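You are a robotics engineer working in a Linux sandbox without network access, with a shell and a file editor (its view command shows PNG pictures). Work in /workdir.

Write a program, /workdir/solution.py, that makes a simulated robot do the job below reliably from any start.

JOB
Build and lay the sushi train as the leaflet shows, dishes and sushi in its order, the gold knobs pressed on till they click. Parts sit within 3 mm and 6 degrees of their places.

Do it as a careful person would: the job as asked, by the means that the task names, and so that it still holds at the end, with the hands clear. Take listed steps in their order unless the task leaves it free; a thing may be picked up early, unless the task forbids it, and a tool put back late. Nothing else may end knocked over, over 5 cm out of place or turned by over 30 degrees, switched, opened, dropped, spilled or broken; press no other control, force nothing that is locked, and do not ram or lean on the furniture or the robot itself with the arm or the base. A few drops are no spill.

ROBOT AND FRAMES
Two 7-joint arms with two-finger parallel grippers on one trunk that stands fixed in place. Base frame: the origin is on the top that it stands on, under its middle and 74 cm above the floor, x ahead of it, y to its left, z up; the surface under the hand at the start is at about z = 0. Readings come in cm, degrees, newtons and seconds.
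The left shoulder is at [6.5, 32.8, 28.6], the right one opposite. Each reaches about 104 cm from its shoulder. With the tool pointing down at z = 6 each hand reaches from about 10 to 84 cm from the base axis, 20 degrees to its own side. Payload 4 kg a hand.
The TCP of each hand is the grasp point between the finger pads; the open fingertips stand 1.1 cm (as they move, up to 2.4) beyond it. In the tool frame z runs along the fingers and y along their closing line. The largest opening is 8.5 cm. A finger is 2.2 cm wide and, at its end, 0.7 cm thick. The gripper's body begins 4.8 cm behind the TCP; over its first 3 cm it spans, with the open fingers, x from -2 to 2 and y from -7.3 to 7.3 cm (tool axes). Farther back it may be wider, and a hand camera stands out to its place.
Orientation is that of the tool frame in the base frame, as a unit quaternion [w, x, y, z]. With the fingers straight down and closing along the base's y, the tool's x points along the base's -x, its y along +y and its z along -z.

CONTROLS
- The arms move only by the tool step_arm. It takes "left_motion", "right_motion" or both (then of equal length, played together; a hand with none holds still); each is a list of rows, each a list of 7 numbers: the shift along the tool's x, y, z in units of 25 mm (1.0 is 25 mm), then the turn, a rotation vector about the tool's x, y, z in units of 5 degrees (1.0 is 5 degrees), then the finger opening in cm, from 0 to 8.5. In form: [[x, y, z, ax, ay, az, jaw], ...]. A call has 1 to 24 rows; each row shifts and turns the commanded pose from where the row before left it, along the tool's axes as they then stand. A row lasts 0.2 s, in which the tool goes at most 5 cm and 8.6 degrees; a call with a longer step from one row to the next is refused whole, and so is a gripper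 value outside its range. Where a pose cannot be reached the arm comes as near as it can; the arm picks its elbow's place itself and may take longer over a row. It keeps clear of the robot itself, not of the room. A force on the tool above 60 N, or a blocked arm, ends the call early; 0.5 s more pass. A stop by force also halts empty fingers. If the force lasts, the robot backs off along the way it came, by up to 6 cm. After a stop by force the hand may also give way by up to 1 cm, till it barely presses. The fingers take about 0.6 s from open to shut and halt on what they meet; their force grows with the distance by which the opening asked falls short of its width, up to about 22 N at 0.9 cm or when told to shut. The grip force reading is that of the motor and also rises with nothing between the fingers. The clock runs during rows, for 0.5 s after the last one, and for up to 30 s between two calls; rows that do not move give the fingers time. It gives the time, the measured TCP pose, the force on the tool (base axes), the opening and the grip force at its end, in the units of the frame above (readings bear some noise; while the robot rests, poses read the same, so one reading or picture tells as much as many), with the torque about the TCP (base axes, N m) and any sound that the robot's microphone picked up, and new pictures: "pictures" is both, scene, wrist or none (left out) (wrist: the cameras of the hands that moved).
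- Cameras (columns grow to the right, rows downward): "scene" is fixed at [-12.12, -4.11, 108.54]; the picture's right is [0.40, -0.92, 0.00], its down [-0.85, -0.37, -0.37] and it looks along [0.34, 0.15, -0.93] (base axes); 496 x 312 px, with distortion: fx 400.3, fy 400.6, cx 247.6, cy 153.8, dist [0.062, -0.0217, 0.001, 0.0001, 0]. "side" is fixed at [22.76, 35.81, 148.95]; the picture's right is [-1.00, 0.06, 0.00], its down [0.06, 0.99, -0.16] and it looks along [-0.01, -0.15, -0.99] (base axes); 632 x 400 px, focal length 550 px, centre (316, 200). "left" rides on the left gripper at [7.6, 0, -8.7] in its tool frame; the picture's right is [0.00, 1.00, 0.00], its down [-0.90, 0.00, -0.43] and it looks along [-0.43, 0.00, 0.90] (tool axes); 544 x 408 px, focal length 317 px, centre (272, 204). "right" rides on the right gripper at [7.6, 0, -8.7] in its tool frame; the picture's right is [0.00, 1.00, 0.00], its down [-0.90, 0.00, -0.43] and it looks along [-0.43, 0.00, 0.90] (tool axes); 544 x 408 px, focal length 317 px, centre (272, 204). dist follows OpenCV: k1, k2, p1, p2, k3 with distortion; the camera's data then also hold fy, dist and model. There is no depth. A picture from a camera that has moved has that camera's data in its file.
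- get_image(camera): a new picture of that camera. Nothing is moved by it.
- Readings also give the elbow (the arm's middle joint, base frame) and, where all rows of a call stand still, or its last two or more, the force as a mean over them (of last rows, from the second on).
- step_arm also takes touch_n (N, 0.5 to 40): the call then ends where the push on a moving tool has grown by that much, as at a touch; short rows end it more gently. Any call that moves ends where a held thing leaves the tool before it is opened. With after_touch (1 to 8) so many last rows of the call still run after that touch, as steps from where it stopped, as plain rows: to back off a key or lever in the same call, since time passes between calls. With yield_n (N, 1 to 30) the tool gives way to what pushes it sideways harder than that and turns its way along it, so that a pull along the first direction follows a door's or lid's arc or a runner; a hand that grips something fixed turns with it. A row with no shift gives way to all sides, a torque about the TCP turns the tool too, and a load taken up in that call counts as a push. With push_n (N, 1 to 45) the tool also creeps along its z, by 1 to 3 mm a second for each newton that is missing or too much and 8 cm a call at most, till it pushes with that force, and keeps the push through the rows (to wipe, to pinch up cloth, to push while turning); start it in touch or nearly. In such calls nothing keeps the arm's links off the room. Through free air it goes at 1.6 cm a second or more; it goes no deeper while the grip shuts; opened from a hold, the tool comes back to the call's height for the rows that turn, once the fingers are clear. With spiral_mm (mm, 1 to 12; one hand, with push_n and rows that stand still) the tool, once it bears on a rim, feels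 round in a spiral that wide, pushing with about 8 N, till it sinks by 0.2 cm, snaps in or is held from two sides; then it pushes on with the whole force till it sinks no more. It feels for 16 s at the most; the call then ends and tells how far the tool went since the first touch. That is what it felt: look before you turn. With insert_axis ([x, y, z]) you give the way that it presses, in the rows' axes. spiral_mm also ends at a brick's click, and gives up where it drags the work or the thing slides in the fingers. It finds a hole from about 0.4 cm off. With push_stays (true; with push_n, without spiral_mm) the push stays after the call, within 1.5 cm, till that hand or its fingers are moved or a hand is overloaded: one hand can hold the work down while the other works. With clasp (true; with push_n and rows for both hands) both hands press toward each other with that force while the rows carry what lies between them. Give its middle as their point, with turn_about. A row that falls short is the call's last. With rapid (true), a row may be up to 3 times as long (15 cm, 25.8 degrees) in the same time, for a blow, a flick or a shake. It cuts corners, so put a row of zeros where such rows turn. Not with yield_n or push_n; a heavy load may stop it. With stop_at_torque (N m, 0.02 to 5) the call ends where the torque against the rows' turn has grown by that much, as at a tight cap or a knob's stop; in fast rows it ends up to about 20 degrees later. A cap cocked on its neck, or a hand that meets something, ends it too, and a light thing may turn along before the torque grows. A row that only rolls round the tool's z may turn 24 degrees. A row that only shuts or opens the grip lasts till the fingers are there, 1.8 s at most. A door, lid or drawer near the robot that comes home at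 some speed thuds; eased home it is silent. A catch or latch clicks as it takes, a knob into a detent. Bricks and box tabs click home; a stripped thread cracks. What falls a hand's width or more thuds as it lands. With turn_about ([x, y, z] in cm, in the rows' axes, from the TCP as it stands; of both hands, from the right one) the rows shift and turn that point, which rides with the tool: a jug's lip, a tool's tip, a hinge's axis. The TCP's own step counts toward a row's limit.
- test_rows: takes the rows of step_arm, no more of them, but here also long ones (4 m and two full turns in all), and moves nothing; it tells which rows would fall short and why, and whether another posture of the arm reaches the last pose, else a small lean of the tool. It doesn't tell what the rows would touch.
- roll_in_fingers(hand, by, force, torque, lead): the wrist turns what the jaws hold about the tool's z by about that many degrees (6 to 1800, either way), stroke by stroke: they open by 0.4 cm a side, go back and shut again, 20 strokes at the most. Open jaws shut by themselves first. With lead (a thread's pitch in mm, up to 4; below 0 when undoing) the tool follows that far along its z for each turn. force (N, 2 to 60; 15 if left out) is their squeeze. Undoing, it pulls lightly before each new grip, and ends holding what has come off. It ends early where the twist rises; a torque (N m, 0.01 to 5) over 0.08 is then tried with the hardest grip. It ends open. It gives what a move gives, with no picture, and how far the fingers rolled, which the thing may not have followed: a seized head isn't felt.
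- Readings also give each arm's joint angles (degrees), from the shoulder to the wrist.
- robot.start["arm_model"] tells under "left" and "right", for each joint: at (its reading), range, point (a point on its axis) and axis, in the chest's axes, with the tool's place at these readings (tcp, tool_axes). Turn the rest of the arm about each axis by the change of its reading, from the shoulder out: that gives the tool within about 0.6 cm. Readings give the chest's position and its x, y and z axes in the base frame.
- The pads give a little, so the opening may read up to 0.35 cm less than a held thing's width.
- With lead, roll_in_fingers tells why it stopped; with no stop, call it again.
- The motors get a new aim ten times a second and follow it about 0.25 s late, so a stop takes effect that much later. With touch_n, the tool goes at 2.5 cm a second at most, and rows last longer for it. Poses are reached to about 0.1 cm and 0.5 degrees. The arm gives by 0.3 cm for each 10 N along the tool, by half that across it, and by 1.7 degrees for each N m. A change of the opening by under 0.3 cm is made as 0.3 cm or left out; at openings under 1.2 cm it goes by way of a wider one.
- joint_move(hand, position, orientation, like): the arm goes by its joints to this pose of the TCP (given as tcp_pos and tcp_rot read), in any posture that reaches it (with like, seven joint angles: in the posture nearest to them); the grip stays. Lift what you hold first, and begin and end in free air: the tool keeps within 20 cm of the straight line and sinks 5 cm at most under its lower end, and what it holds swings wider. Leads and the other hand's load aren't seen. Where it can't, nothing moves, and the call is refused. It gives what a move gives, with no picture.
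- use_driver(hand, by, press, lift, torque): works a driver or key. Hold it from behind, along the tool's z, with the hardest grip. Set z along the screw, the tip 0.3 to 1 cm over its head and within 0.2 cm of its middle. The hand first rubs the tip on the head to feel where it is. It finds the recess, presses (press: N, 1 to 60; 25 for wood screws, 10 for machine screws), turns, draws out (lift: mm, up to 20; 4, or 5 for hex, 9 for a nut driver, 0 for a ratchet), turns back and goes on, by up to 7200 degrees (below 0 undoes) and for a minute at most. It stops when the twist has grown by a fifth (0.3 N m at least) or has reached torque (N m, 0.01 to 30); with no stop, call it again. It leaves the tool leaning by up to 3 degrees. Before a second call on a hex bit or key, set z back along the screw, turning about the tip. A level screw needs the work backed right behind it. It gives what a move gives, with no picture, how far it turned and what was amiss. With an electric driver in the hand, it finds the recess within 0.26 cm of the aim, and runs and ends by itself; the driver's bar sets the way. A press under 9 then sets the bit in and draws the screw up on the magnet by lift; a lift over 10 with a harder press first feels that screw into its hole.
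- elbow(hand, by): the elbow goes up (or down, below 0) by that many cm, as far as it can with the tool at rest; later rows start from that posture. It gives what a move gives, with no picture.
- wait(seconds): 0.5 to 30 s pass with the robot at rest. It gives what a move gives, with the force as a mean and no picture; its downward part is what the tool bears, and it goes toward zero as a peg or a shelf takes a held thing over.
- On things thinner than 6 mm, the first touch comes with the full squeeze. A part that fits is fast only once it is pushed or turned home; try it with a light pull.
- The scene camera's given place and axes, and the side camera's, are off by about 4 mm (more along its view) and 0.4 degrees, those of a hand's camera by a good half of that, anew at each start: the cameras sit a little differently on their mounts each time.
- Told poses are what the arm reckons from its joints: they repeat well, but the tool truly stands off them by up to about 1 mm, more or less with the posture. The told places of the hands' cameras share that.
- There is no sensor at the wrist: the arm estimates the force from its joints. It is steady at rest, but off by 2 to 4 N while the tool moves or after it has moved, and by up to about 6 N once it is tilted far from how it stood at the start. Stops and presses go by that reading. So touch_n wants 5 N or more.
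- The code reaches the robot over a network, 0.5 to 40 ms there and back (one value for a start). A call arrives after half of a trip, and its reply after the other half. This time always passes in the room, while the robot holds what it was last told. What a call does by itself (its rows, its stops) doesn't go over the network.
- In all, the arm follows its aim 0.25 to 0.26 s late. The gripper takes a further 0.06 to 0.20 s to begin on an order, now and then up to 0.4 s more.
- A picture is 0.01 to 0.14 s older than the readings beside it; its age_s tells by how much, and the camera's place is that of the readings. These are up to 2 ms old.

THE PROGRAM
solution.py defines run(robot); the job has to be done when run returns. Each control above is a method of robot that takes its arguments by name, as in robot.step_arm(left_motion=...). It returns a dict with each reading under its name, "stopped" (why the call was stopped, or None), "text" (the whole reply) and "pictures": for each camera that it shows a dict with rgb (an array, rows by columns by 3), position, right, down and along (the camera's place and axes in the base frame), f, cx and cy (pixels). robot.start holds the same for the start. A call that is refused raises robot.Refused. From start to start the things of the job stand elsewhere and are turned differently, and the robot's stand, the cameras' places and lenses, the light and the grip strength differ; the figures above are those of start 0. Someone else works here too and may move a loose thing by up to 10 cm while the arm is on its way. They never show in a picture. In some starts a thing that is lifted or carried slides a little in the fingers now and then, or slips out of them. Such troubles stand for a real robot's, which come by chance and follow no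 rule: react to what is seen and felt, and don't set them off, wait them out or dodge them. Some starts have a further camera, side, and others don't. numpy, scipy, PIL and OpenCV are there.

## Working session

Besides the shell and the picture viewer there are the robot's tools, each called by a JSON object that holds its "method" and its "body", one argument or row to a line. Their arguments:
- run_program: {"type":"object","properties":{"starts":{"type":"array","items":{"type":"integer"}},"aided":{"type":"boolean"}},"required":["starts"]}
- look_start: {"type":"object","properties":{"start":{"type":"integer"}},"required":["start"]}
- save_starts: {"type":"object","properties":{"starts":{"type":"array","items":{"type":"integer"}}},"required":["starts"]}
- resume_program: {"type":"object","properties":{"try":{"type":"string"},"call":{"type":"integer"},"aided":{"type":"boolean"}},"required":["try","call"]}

Start 0 reads:
clock: 0.0
left_tcp_pos: [35.21, 29.58, 32.06]
left_tcp_rot: [0.001, 0.001, 1.0, 0.0]
left_contact_force: [0.0, 0.0, 0.0]
left_torque: [0.0, 0.0, 0.0]
left_grip_width: 8.53
left_gripper_force: 0.1
left_joint angles: [108.6, -30.2, 68.8, 107.1, 28.1, 85.3, 134.8]
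left_elbow: [13.49, 52.3, 65.2]
right_tcp_pos: [45.64, -5.75, 24.96]
right_tcp_rot: [0.0, 0.0, 1.0, 0.0]
right_contact_force: [0.0, 0.0, 0.0]
right_torque: [0.0, 0.0, 0.0]
right_grip_width: 8.53
right_gripper_force: 0.0
right_joint angles: [21.1, 27.7, -20.8, 82.9, 10.1, 71.2, 137.0]
right_elbow: [24.27, -26.5, 65.91]
chest position: [0.0, 0.01, 28.59]
chest axes: [[1.0, 0.0, 0.0], [0.0, 1.0, 0.0], [0.0, 0.0, 1.0]]
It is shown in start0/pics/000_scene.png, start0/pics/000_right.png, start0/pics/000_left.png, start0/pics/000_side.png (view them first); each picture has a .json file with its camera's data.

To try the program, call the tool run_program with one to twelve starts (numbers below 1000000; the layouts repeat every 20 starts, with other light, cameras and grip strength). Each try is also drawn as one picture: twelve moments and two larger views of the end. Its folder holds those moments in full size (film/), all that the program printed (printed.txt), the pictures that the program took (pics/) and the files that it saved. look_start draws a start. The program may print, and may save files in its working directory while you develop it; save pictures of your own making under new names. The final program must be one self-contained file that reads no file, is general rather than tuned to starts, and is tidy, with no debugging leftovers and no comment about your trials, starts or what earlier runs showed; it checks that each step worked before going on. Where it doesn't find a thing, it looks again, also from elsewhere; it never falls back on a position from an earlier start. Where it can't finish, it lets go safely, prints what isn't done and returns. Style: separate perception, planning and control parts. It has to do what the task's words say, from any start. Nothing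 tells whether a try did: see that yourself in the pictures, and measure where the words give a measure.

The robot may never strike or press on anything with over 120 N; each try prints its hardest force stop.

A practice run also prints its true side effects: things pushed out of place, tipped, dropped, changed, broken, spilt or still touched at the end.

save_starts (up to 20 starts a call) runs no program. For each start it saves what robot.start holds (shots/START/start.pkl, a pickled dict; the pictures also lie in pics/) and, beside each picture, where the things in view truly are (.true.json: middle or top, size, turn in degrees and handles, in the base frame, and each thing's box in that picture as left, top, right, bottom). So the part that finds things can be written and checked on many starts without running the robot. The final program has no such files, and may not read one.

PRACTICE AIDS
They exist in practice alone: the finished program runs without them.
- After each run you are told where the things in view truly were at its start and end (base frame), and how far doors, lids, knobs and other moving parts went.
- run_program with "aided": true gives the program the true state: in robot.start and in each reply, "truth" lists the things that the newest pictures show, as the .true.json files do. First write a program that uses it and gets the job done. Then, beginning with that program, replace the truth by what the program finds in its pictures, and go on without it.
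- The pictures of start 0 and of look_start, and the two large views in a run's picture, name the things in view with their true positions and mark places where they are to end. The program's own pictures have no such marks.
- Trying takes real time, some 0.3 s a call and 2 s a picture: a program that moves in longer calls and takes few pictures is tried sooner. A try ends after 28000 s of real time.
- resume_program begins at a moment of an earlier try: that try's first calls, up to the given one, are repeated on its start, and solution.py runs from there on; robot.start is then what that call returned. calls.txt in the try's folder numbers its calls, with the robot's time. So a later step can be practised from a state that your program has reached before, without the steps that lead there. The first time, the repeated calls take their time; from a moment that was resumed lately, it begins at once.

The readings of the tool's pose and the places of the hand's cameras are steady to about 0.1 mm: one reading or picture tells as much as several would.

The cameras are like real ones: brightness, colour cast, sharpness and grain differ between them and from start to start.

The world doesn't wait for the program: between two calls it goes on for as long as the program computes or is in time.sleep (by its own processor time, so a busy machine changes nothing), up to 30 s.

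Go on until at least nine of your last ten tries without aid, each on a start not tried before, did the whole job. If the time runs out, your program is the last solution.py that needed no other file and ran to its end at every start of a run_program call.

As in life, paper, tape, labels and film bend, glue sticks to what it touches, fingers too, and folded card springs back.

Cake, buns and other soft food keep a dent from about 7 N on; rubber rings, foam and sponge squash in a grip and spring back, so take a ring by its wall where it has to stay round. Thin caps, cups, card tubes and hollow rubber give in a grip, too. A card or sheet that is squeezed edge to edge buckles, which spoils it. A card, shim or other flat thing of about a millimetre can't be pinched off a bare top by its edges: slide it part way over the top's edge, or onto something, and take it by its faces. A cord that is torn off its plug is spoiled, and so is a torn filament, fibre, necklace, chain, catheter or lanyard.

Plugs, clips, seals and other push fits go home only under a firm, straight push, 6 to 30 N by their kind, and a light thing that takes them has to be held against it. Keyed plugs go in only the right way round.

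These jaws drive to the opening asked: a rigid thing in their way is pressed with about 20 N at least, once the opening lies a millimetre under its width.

```bash
cd /workdir; ls -laR . | head -50; cat start0/pics/*.json; nproc; free -g; python3 -c "import cv2, scipy, numpy; print(cv2.__version__, scipy.__version__, numpy.__version__)"; pip list 2>/dev/null
```

```text
.:
total 16
drwxr-xr-x  4 agent agent 4096 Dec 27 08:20 .
drwxr-xr-x 22 root  root  4096 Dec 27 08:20 ..
drwxr-xr-x  2 agent agent 4096 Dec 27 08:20 pics
drwxr-xr-x  3 agent agent 4096 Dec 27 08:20 start0

./pics:
total 8
drwxr-xr-x 2 agent agent 4096 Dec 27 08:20 .
drwxr-xr-x 4 agent agent 4096 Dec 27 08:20 ..

./start0:
total 12
drwxr-xr-x 3 agent agent 4096 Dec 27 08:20 .
drwxr-xr-x 4 agent agent 4096 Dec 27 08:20 ..
drwxr-xr-x 2 agent agent 4096 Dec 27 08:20 pics

./start0/pics:
total 1300
drwxr-xr-x 2 agent agent   4096 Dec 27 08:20 .
drwxr-xr-x 3 agent agent   4096 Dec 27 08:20 ..
-rw-r--r-- 1 agent agent    192 Jan  1  1970 000_left.json
-rw-r--r-- 1 agent agent 320772 Jan  1  1970 000_left.png
-rw-r--r-- 1 agent agent    193 Jan  1  1970 000_right.json
-rw-r--r-- 1 agent agent 318880 Jan  1  1970 000_right.png
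-rw-r--r-- 1 agent agent    270 Jan  1  1970 000_scene.json
-rw-r--r-- 1 agent agent 268618 Jan  1  1970 000_scene.png
-rw-r--r-- 1 agent agent    196 Jan  1  1970 000_side.json
-rw-r--r-- 1 agent agent 391752 Jan  1  1970 000_side.png
{"position": [27.56, 29.56, 40.6], "right": [0.0039, 1.0, 0.0006], "down": [0.9022, -0.0037, 0.4314], "along": [0.4314, -0.0011, -0.9022], "f": 316.7, "cx": 272.0, "cy": 204.0, "age_s": 0.044}{"position": [37.97, -5.78, 33.61], "right": [0.0021, 1.0, 0.0005], "down": [0.9031, -0.0021, 0.4295], "along": [0.4295, -0.0005, -0.9031], "f": 316.7, "cx": 272.0, "cy": 204.0, "age_s": 0.042}{"position": [-12.12, -4.11, 108.54], "right": [0.3957, -0.9184, 0.0], "down": [-0.852, -0.367, -0.3734], "along": [0.343, 0.1477, -0.9277], "f": 400.3, "cx": 247.6, "cy": 153.8, "fy": 400.6, "dist": [0.062, -0.0217, 0.001, 0.0001, 0], "model": "radial", "age_s": 0.102}{"position": [22.76, 35.81, 148.95], "right": [-0.9982, 0.0592, 0.0], "down": [0.0585, 0.9862, -0.1551], "along": [-0.0092, -0.1548, -0.9879], "f": 549.5, "cx": 316.0, "cy": 200.0, "age_s": 0.058}2
               total        used        free      shared  buff/cache   available
Mem:               3           0           3           0           0           3
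Swap:              0           0           0
4.12.0 1.16.1 2.3.5
```

View /workdir/start0/pics/000_scene.png

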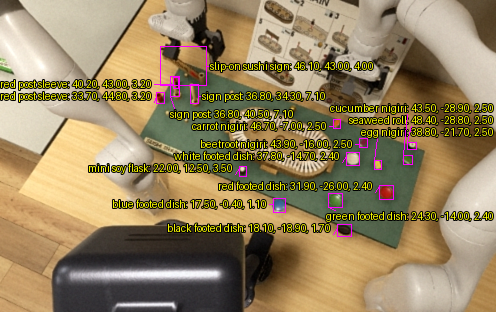

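View /workdir/start0/pics/000_right.png

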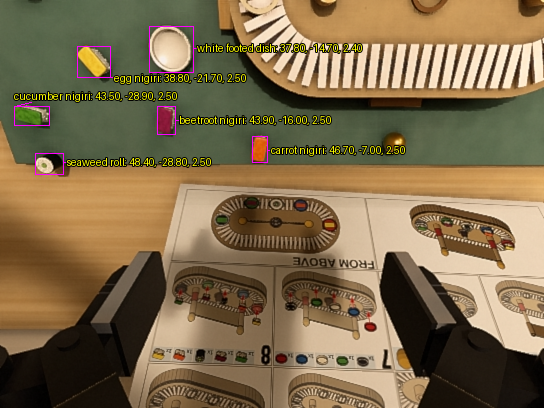

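View /workdir/start0/pics/000_left.png

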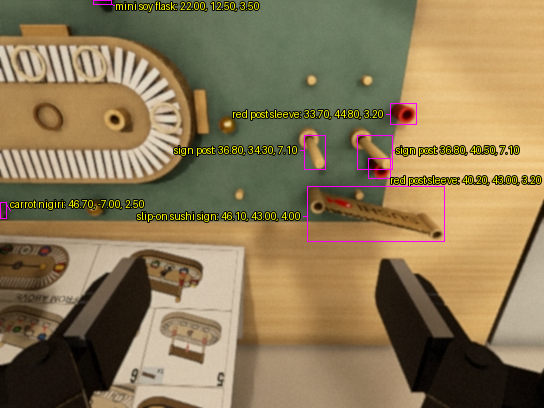

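View /workdir/start0/pics/000_side.png

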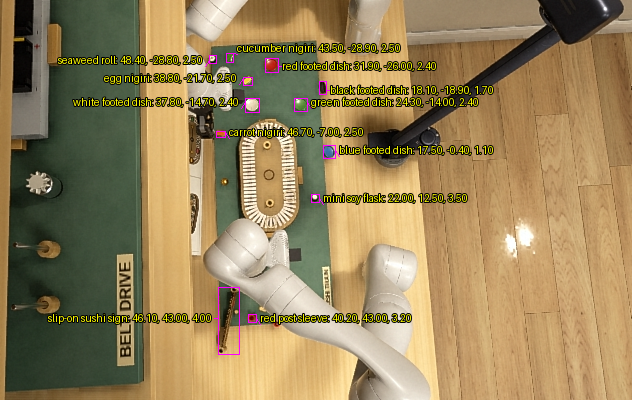

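{"method": "save_starts", "body": {
  "starts": [0,1,2,3,4,5,6,7,8,9,10,11,12,13,14,15,16,17,18,19]
}}

```text
shots/0: start.pkl, pics/000_scene.true.json, pics/000_right.true.json, pics/000_left.true.json, pics/000_side.true.json
shots/1: start.pkl, pics/000_scene.true.json, pics/000_right.true.json, pics/000_left.true.json, pics/000_side.true.json
shots/2: start.pkl, pics/000_scene.true.json, pics/000_right.true.json, pics/000_left.true.json, pics/000_side.true.json
shots/3: start.pkl, pics/000_scene.true.json, pics/000_right.true.json, pics/000_left.true.json, pics/000_side.true.json
shots/4: start.pkl, pics/000_scene.true.json, pics/000_right.true.json, pics/000_left.true.json, pics/000_side.true.json
shots/5: start.pkl, pics/000_scene.true.json, pics/000_right.true.json, pics/000_left.true.json, pics/000_side.true.json
shots/6: start.pkl, pics/000_scene.true.json, pics/000_right.true.json, pics/000_left.true.json, pics/000_side.true.json
shots/7: start.pkl, pics/000_scene.true.json, pics/000_right.true.json, pics/000_left.true.json, pics/000_side.true.json
shots/8: start.pkl, pics/000_scene.true.json, pics/000_right.true.json, pics/000_left.true.json, pics/000_side.true.json
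shots/9: start.pkl, pics/000_scene.true.json, pics/000_right.true.json, pics/000_left.true.json, pics/000_side.true.json
shots/10: start.pkl, pics/000_scene.true.json, pics/000_right.true.json, pics/000_left.true.json, pics/000_side.true.json
shots/11: start.pkl, pics/000_scene.true.json, pics/000_right.true.json, pics/000_left.true.json, pics/000_side.true.json
shots/12: start.pkl, pics/000_scene.true.json, pics/000_right.true.json, pics/000_left.true.json, pics/000_side.true.json
shots/13: start.pkl, pics/000_scene.true.json, pics/000_right.true.json, pics/000_left.true.json, pics/000_side.true.json
shots/14: start.pkl, pics/000_scene.true.json, pics/000_right.true.json, pics/000_left.true.json, pics/000_side.true.json
shots/15: start.pkl, pics/000_scene.true.json, pics/000_right.true.json, pics/000_left.true.json, pics/000_side.true.json
shots/16: start.pkl, pics/000_scene.true.json, pics/000_right.true.json, pics/000_left.true.json, pics/000_side.true.json
shots/17: start.pkl, pics/000_scene.true.json, pics/000_right.true.json, pics/000_left.true.json, pics/000_side.true.json
shots/18: start.pkl, pics/000_scene.true.json, pics/000_right.true.json, pics/000_left.true.json, pics/000_side.true.json
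shots/19: start.pkl, pics/000_scene.true.json, pics/000_right.true.json, pics/000_left.true.json, pics/000_side.true.json
```

```bash
cd /workdir; ls shots/0 shots/0/pics; for f in shots/0/pics/*.true.json; do echo $f; cat $f; echo; done; python3 -c "
import pickle
d=pickle.load(open('shots/0/start.pkl','rb'))
for k,v in d.items():
    if k!='pictures': print(k, v)
    else:
        for kk,vv in v.items(): print(kk, {a:(b.shape if a=='rgb' else b) for a,b in vv.items()})
"
```

```text
shots/0:
pics
start.pkl

shots/0/pics:
000_left.json
000_left.png
000_left.true.json
000_right.json
000_right.png
000_right.true.json
000_scene.json
000_scene.png
000_scene.true.json
000_side.json
000_side.png
000_side.true.json
shots/0/pics/000_left.true.json
{"time_s": 0.0, "things": [{"name": "mini soy flask", "centre": [22.0, 12.5, 3.5], "size": [2.0, 2.0, 3.6], "yaw": 50.0, "tilt": 0, "foot_top_z": [1.7, 5.4], "box": [93, 0, 111, 4]}, {"name": "sign post", "centre": [36.8, 40.5, 7.1], "size": [1.0, 1.0, 10.8], "yaw": -90.0, "tilt": 0, "foot_top_z": [1.7, 12.5], "box": [357, 135, 392, 169]}, {"name": "red post sleeve", "centre": [40.2, 43.0, 3.2], "size": [1.8, 1.7, 3.0], "yaw": 179.0, "tilt": 0, "foot_top_z": [1.7, 4.7], "box": [368, 158, 390, 178]}, {"name": "sign post", "centre": [36.8, 34.3, 7.1], "size": [1.0, 1.0, 10.8], "yaw": -90.0, "tilt": 0, "foot_top_z": [1.7, 12.5], "box": [304, 135, 325, 169]}, {"name": "red post sleeve", "centre": [33.7, 44.8, 3.2], "size": [1.8, 1.7, 3.0], "yaw": 67.0, "tilt": 0, "foot_top_z": [1.7, 4.7], "box": [390, 103, 416, 124]}, {"name": "slip-on sushi sign", "centre": [46.1, 43.0, 4.0], "size": [17.2, 1.6, 4.6], "yaw": -104.0, "tilt": 0, "foot_top_z": [1.7, 6.3], "box": [307, 186, 444, 241]}, {"name": "red footed dish", "centre": [31.9, -26.0, 2.4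], "size": [3.6, 3.6, 1.3], "yaw": 104.0, "tilt": 0, "foot_top_z": [1.7, 3.0]}, {"name": "egg nigiri", "centre": [38.8, -21.7, 2.5], "size": [2.3, 1.3, 1.6], "yaw": -145.0, "tilt": 0, "foot_top_z": [1.7, 3.3]}, {"name": "blue footed dish", "centre": [17.5, -0.4, 1.1], "size": [3.6, 3.6, 1.3], "yaw": -70.0, "tilt": 32, "foot_top_z": [-0.7, 2.9]}, {"name": "carrot nigiri", "centre": [46.7, -7.0, 2.5], "size": [2.3, 1.3, 1.6], "yaw": 169.0, "tilt": 0, "foot_top_z": [1.7, 3.3], "box": [0, 202, 6, 218]}, {"name": "white footed dish", "centre": [37.8, -14.7, 2.4], "size": [3.6, 3.6, 1.3], "yaw": -131.0, "tilt": 0, "foot_top_z": [1.7, 3.0]}, {"name": "seaweed roll", "centre": [48.4, -28.8, 2.5], "size": [1.8, 1.8, 1.5], "yaw": -65.0, "tilt": 0, "foot_top_z": [1.7, 3.2]}, {"name": "green footed dish", "centre": [24.3, -14.0, 2.4], "size": [3.6, 3.6, 1.3], "yaw": -7.0, "tilt": 0, "foot_top_z": [1.7, 3.0]}, {"name": "beetroot nigiri", "centre": [43.9, -16.0, 2.5], "size": [2.3, 1.3, 1.6], "yaw": -13.0, "tilt": 0, "foot_top_z": [1.7, 3.3]}, {"name": "black footed dish", "centre": [18.1, -18.9, 1.7], "size": [3.6, 3.6, 1.3], "yaw": -149.0, "tilt": 70, "foot_top_z": [-0.5, 3.9]}, {"name": "cucumber nigiri", "centre": [43.5, -28.9, 2.5], "size": [2.3, 1.3, 1.6], "yaw": 76.0, "tilt": 0, "foot_top_z": [1.7, 3.3]}]}
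shots/0/pics/000_right.true.json
{"time_s": 0.0, "things": [{"name": "mini soy flask", "centre": [22.0, 12.5, 3.5], "size": [2.0, 2.0, 3.6], "yaw": 50.0, "tilt": 0, "foot_top_z": [1.7, 5.4]}, {"name": "sign post", "centre": [36.8, 40.5, 7.1], "size": [1.0, 1.0, 10.8], "yaw": -90.0, "tilt": 0, "foot_top_z": [1.7, 12.5]}, {"name": "red post sleeve", "centre": [40.2, 43.0, 3.2], "size": [1.8, 1.7, 3.0], "yaw": 179.0, "tilt": 0, "foot_top_z": [1.7, 4.7]}, {"name": "sign post", "centre": [36.8, 34.3, 7.1], "size": [1.0, 1.0, 10.8], "yaw": -90.0, "tilt": 0, "foot_top_z": [1.7, 12.5]}, {"name": "red post sleeve", "centre": [33.7, 44.8, 3.2], "size": [1.8, 1.7, 3.0], "yaw": 67.0, "tilt": 0, "foot_top_z": [1.7, 4.7]}, {"name": "slip-on sushi sign", "centre": [46.1, 43.0, 4.0], "size": [17.2, 1.6, 4.6], "yaw": -104.0, "tilt": 0, "foot_top_z": [1.7, 6.3]}, {"name": "red footed dish", "centre": [31.9, -26.0, 2.4], "size": [3.6, 3.6, 1.3], "yaw": 104.0, "tilt": 0, "foot_top_z": [1.7, 3.0]}, {"name": "egg nigiri", "centre": [38.8, -21.7, 2.5], "size": [2.3, 1.3, 1.6], "yaw": -145.0, "tilt": 0, "foot_top_z": [1.7, 3.3], "box": [77, 46, 110, 77]}, {"name": "blue footed dish", "centre": [17.5, -0.4, 1.1], "size": [3.6, 3.6, 1.3], "yaw": -70.0, "tilt": 32, "foot_top_z": [-0.7, 2.9]}, {"name": "carrot nigiri", "centre": [46.7, -7.0, 2.5], "size": [2.3, 1.3, 1.6], "yaw": 169.0, "tilt": 0, "foot_top_z": [1.7, 3.3], "box": [252, 136, 267, 162]}, {"name": "white footed dish", "centre": [37.8, -14.7, 2.4], "size": [3.6, 3.6, 1.3], "yaw": -131.0, "tilt": 0, "foot_top_z": [1.7, 3.0], "box": [149, 26, 193, 72]}, {"name": "seaweed roll", "centre": [48.4, -28.8, 2.5], "size": [1.8, 1.8, 1.5], "yaw": -65.0, "tilt": 0, "foot_top_z": [1.7, 3.2], "box": [35, 153, 63, 174]}, {"name": "green footed dish",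 "centre": [24.3, -14.0, 2.4], "size": [3.6, 3.6, 1.3], "yaw": -7.0, "tilt": 0, "foot_top_z": [1.7, 3.0]}, {"name": "beetroot nigiri", "centre": [43.9, -16.0, 2.5], "size": [2.3, 1.3, 1.6], "yaw": -13.0, "tilt": 0, "foot_top_z": [1.7, 3.3], "box": [157, 106, 175, 134]}, {"name": "black footed dish", "centre": [18.1, -18.9, 1.7], "size": [3.6, 3.6, 1.3], "yaw": -149.0, "tilt": 70, "foot_top_z": [-0.5, 3.9]}, {"name": "cucumber nigiri", "centre": [43.5, -28.9, 2.5], "size": [2.3, 1.3, 1.6], "yaw": 76.0, "tilt": 0, "foot_top_z": [1.7, 3.3], "box": [14, 106, 49, 125]}]}
shots/0/pics/000_scene.true.json
{"time_s": 0.0, "things": [{"name": "mini soy flask", "centre": [22.0, 12.5, 3.5], "size": [2.0, 2.0, 3.6], "yaw": 50.0, "tilt": 0, "foot_top_z": [1.7, 5.4], "box": [239, 166, 246, 176]}, {"name": "sign post", "centre": [36.8, 40.5, 7.1], "size": [1.0, 1.0, 10.8], "yaw": -90.0, "tilt": 0, "foot_top_z": [1.7, 12.5], "box": [170, 76, 179, 96]}, {"name": "red post sleeve", "centre": [40.2, 43.0, 3.2], "size": [1.8, 1.7, 3.0], "yaw": 179.0, "tilt": 0, "foot_top_z": [1.7, 4.7], "box": [173, 77, 178, 88]}, {"name": "sign post", "centre": [36.8, 34.3, 7.1], "size": [1.0, 1.0, 10.8], "yaw": -90.0, "tilt": 0, "foot_top_z": [1.7, 12.5], "box": [190, 84, 198, 103]}, {"name": "red post sleeve", "centre": [33.7, 44.8, 3.2], "size": [1.8, 1.7, 3.0], "yaw": 67.0, "tilt": 0, "foot_top_z": [1.7, 4.7], "box": [156, 92, 164, 103]}, {"name": "slip-on sushi sign", "centre": [46.1, 43.0, 4.0], "size": [17.2, 1.6, 4.6], "yaw": -104.0, "tilt": 0, "foot_top_z": [1.7, 6.3], "box": [160, 46, 206, 85]}, {"name": "red footed dish", "centre": [31.9, -26.0, 2.4], "size": [3.6, 3.6, 1.3], "yaw": 104.0, "tilt": 0, "foot_top_z": [1.7, 3.0], "box": [379, 185, 393, 199]}, {"name": "egg nigiri", "centre": [38.8,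 -21.7, 2.5], "size": [2.3, 1.3, 1.6], "yaw": -145.0, "tilt": 0, "foot_top_z": [1.7, 3.3], "box": [374, 160, 381, 169]}, {"name": "blue footed dish", "centre": [17.5, -0.4, 1.1], "size": [3.6, 3.6, 1.3], "yaw": -70.0, "tilt": 32, "foot_top_z": [-0.7, 2.9], "box": [273, 198, 285, 212]}, {"name": "carrot nigiri", "centre": [46.7, -7.0, 2.5], "size": [2.3, 1.3, 1.6], "yaw": 169.0, "tilt": 0, "foot_top_z": [1.7, 3.3], "box": [333, 119, 340, 128]}, {"name": "white footed dish", "centre": [37.8, -14.7, 2.4], "size": [3.6, 3.6, 1.3], "yaw": -131.0, "tilt": 0, "foot_top_z": [1.7, 3.0], "box": [346, 152, 359, 165]}, {"name": "seaweed roll", "centre": [48.4, -28.8, 2.5], "size": [1.8, 1.8, 1.5], "yaw": -65.0, "tilt": 0, "foot_top_z": [1.7, 3.2], "box": [407, 142, 416, 149]}, {"name": "green footed dish", "centre": [24.3, -14.0, 2.4], "size": [3.6, 3.6, 1.3], "yaw": -7.0, "tilt": 0, "foot_top_z": [1.7, 3.0], "box": [328, 193, 342, 207]}, {"name": "beetroot nigiri", "centre": [43.9, -16.0, 2.5], "size": [2.3, 1.3, 1.6], "yaw": -13.0, "tilt": 0, "foot_top_z": [1.7, 3.3], "box": [359, 138, 367, 147]}, {"name": "black footed dish", "centre": [18.1, -18.9, 1.7], "size": [3.6, 3.6, 1.3], "yaw": -149.0, "tilt": 70, "foot_top_z": [-0.5, 3.9], "box": [337, 224, 351, 236]}, {"name": "cucumber nigiri", "centre": [43.5, -28.9, 2.5], "size": [2.3, 1.3, 1.6], "yaw": 76.0, "tilt": 0, "foot_top_z": [1.7, 3.3], "box": [403, 155, 412, 164]}]}
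shots/0/pics/000_side.true.json
{"time_s": 0.0, "things": [{"name": "mini soy flask", "centre": [22.0, 12.5, 3.5], "size": [2.0, 2.0, 3.6], "yaw": 50.0, "tilt": 0, "foot_top_z": [1.7, 5.4], "box": [311, 194, 319, 202]}, {"name": "sign post", "centre": [36.8, 40.5, 7.1], "size": [1.0, 1.0, 10.8], "yaw": -90.0, "tilt": 0, "foot_top_z": [1.7, 12.5]}, {"name": "red post sleeve", "centre": [40.2, 43.0, 3.2], "size": [1.8, 1.7, 3.0], "yaw": 179.0, "tilt": 0, "foot_top_z": [1.7, 4.7], "box": [248, 314, 256, 322]}, {"name": "sign post", "centre": [36.8, 34.3, 7.1], "size": [1.0, 1.0, 10.8], "yaw": -90.0, "tilt": 0, "foot_top_z": [1.7, 12.5]}, {"name": "red post sleeve", "centre": [33.7, 44.8, 3.2], "size": [1.8, 1.7, 3.0], "yaw": 67.0, "tilt": 0, "foot_top_z": [1.7, 4.7]}, {"name": "slip-on sushi sign", "centre": [46.1, 43.0, 4.0], "size": [17.2, 1.6, 4.6], "yaw": -104.0, "tilt": 0, "foot_top_z": [1.7, 6.3], "box": [218, 287, 239, 354]}, {"name": "red footed dish", "centre": [31.9, -26.0, 2.4], "size": [3.6, 3.6, 1.3], "yaw": 104.0, "tilt": 0, "foot_top_z": [1.7, 3.0], "box": [265, 58, 278, 72]}, {"name": "egg nigiri", "centre": [38.8, -21.7, 2.5], "size": [2.3, 1.3, 1.6], "yaw": -145.0, "tilt": 0, "foot_top_z": [1.7, 3.3], "box": [243, 77, 252, 85]}, {"name": "blue footed dish", "centre": [17.5, -0.4, 1.1], "size": [3.6, 3.6, 1.3], "yaw": -70.0, "tilt": 32, "foot_top_z": [-0.7, 2.9], "box": [323, 145, 335, 158]}, {"name": "carrot nigiri", "centre": [46.7, -7.0, 2.5], "size": [2.3, 1.3, 1.6], "yaw": 169.0, "tilt": 0, "foot_top_z": [1.7, 3.3], "box": [216, 131, 225, 137]}, {"name": "white footed dish", "centre": [37.8, -14.7, 2.4], "size": [3.6, 3.6, 1.3], "yaw": -131.0, "tilt": 0, "foot_top_z": [1.7, 3.0], "box": [245, 98, 259, 112]}, {"name": "seaweed roll", "centre": [48.4, -28.8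, 2.5], "size": [1.8, 1.8, 1.5], "yaw": -65.0, "tilt": 0, "foot_top_z": [1.7, 3.2], "box": [209, 55, 216, 63]}, {"name": "green footed dish", "centre": [24.3, -14.0, 2.4], "size": [3.6, 3.6, 1.3], "yaw": -7.0, "tilt": 0, "foot_top_z": [1.7, 3.0], "box": [294, 98, 307, 111]}, {"name": "beetroot nigiri", "centre": [43.9, -16.0, 2.5], "size": [2.3, 1.3, 1.6], "yaw": -13.0, "tilt": 0, "foot_top_z": [1.7, 3.3]}, {"name": "black footed dish", "centre": [18.1, -18.9, 1.7], "size": [3.6, 3.6, 1.3], "yaw": -149.0, "tilt": 70, "foot_top_z": [-0.5, 3.9], "box": [319, 81, 326, 94]}, {"name": "cucumber nigiri", "centre": [43.5, -28.9, 2.5], "size": [2.3, 1.3, 1.6], "yaw": 76.0, "tilt": 0, "foot_top_z": [1.7, 3.3], "box": [226, 53, 233, 62]}]}
stopped None
text clock: 0.0
left_tcp_pos: [35.21, 29.58, 32.06]
left_tcp_rot: [0.001, 0.001, 1.0, 0.0]
left_contact_force: [0.0, 0.0, 0.0]
left_torque: [0.0, 0.0, 0.0]
left_grip_width: 8.53
left_gripper_force: 0.1
left_joint angles: [108.6, -30.2, 68.8, 107.1, 28.1, 85.3, 134.8]
left_elbow: [13.49, 52.3, 65.2]
right_tcp_pos: [45.64, -5.75, 24.96]
right_tcp_rot: [0.0, 0.0, 1.0, 0.0]
right_contact_force: [0.0, 0.0, 0.0]
right_torque: [0.0, 0.0, 0.0]
right_grip_width: 8.53
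right_gripper_force: 0.0
right_joint angles: [21.1, 27.7, -20.8, 82.9, 10.1, 71.2, 137.0]
right_elbow: [24.27, -26.5, 65.91]
chest position: [0.0, 0.01, 28.59]
chest axes: [[1.0, 0.0, 0.0], [0.0, 1.0, 0.0], [0.0, 0.0, 1.0]]
clock 0.0
left_tcp_pos [35.21, 29.58, 32.06]
left_tcp_rot [0.001, 0.001, 1.0, 0.0]
left_contact_force [0.0, 0.0, 0.0]
left_torque [0.0, 0.0, 0.0]
left_grip_width 8.53
left_gripper_force 0.1
left_joint angles [108.6, -30.2, 68.8, 107.1, 28.1, 85.3, 134.8]
left_elbow [13.49, 52.3, 65.2]
right_tcp_pos [45.64, -5.75, 24.96]
right_tcp_rot [0.0, 0.0, 1.0, 0.0]
right_contact_force [0.0, 0.0, 0.0]
right_torque [0.0, 0.0, 0.0]
right_grip_width 8.53
right_gripper_force 0.0
right_joint angles [21.1, 27.7, -20.8, 82.9, 10.1, 71.2, 137.0]
right_elbow [24.27, -26.5, 65.91]
chest position [0.0, 0.01, 28.59]
chest axes [[1.0, 0.0, 0.0], [0.0, 1.0, 0.0], [0.0, 0.0, 1.0]]
scene {'position': array([-12.12,  -4.11, 108.54]), 'right': array([ 0.3957, -0.9184,  0.    ]), 'down': array([-0.852 , -0.367 , -0.3734]), 'along': array([ 0.343 ,  0.1477, -0.9277]), 'f': 400.3, 'cx': 247.6, 'cy': 153.8, 'fy': 400.6, 'dist': array([ 0.062 , -0.0217,  0.001 ,  0.0001,  0.    ]), 'model': 'radial', 'age_s': 0.102, 'rgb': (312, 496, 3)}
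right {'position': array([37.97, -5.78, 33.61]), 'right': array([2.1e-03, 1.0e+00, 5.0e-04]), 'down': array([ 0.9031, -0.0021,  0.4295]), 'along': array([ 4.295e-01, -5.000e-04, -9.031e-01]), 'f': 316.7, 'cx': 272.0, 'cy': 204.0, 'age_s': 0.042, 'rgb': (408, 544, 3)}
left {'position': array([27.56, 29.56, 40.6 ]), 'right': array([3.9e-03, 1.0e+00, 6.0e-04]), 'down': array([ 0.9022, -0.0037,  0.4314]), 'along': array([ 0.4314, -0.0011, -0.9022]), 'f': 316.7, 'cx': 272.0, 'cy': 204.0, 'age_s': 0.044, 'rgb': (408, 544, 3)}
side {'position': array([ 22.76,  35.81, 148.95]), 'right': array([-0.9982,  0.0592,  0.    ]), 'down': array([ 0.0585,  0.9862, -0.1551]), 'along': array([-0.0092, -0.1548, -0.9879]), 'f': 549.5, 'cx': 316.0, 'cy': 200.0, 'age_s': 0.058, 'rgb': (400, 632, 3)}
arm_model {'left': {'at': [108.57, -30.2, 68.76, 107.15, 28.15, 85.27, 134.83], 'range': [[-175.0, 175.0], [-126.0, 126.0], [-175.0, 175.0], [2.0, 145.0], [-175.0, 175.0], [-117.0, 117.0], [-175.0, 175.0]], 'point': [[6.0, 33.0, -12.83], [6.51, 32.83, 0.0], [10.48, 42.66, 18.19], [13.47, 52.28, 36.67], [27.72, 37.11, 35.28], [35.14, 29.6, 34.43], [35.16, 29.58, 17.68]], 'axis': [[0.0, 0.0, -1.0], [0.9479, -0.3185, 0.0], [0.1602, 0.4768, 0.8643], [0.5999, 0.6483, -0.4689], [0.7018, -0.7078, -0.0807], [0.7102, 0.704, 0.0015], [0.0023, -0.0002, -1.0]], 'slides': [False, False, False, False, False, False, False], 'tcp': [35.2, 29.58, 3.48], 'tool_axes': [[-1.0, 0.0015, -0.0023], [0.0015, 1.0, -0.0002], [0.0023, -0.0002, -1.0]]}, 'right': {'at': [21.15, 27.73, -20.81, 82.89, 10.08, 71.22, 137.01], 'range': [[-175.0, 175.0], [-126.0, 126.0], [-175.0, 175.0], [2.0, 145.0], [-175.0, 175.0], [-117.0, 117.0], [-175.0, 175.0]], 'point': [[6.0, -33.0, -12.83], [6.19, -33.5, 0.0], [15.55, -30.56, 18.63], [24.28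, -26.55, 37.35], [38.31, -12.6, 30.75], [45.63, -5.75, 27.34], [45.62, -5.74, 10.59]], 'axis': [[0.0, 0.0, 1.0], [-0.3608, 0.9326, 0.0], [-0.4339, -0.1679, -0.8852], [-0.6306, 0.7583, 0.1653], [-0.6923, -0.6458, 0.322], [-0.6822, 0.7311, -0.0004], [-0.0002, 0.0003, 1.0]], 'slides': [False, False, False, False, False, False, False], 'tcp': [45.63, -5.75, -3.61], 'tool_axes': [[-1.0, -0.0004, -0.0002], [-0.0004, 1.0, -0.0003], [0.0002, -0.0003, -1.0]]}}
```

```bash
cd /workdir; mkdir -p v; cat > mont.py <<'E'
import cv2, numpy as np, sys
def mont(files, cols, scale=1.0, out='v/m.png', crop=None):
    ims=[]
    for f in files:
        im=cv2.imread(f) if isinstance(f,str) else f
        if im is None: continue
        if crop: im=im[crop[1]:crop[3],crop[0]:crop[2]]
        im=cv2.resize(im,None,fx=scale,fy=scale,interpolation=cv2.INTER_CUBIC if scale>1 else cv2.INTER_AREA)
        ims.append(im)
    h=max(i.shape[0] for i in ims); w=max(i.shape[1] for i in ims)
    rows=(len(ims)+cols-1)//cols
    M=np.zeros((rows*h,cols*w,3),np.uint8)
    for k,i in enumerate(ims):
        M[k//cols*h:k//cols*h+i.shape[0],k%cols*w:k%cols*w+i.shape[1]]=i
    cv2.imwrite(out,M)
if __name__=='__main__':
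    mont(sys.argv[4:],int(sys.argv[2]),float(sys.argv[3]),sys.argv[1])
E
python3 mont.py v/s0.png 1 3 shots/0/pics/000_scene.png; python3 mont.py v/sc.png 3 1.3 shots/{1,2,3,4,5,6,7,8,9}/pics/000_scene.png;  python3 mont.py v/r0.png 1 2.5 shots/0/pics/000_right.png
```

```text
(no output)
```

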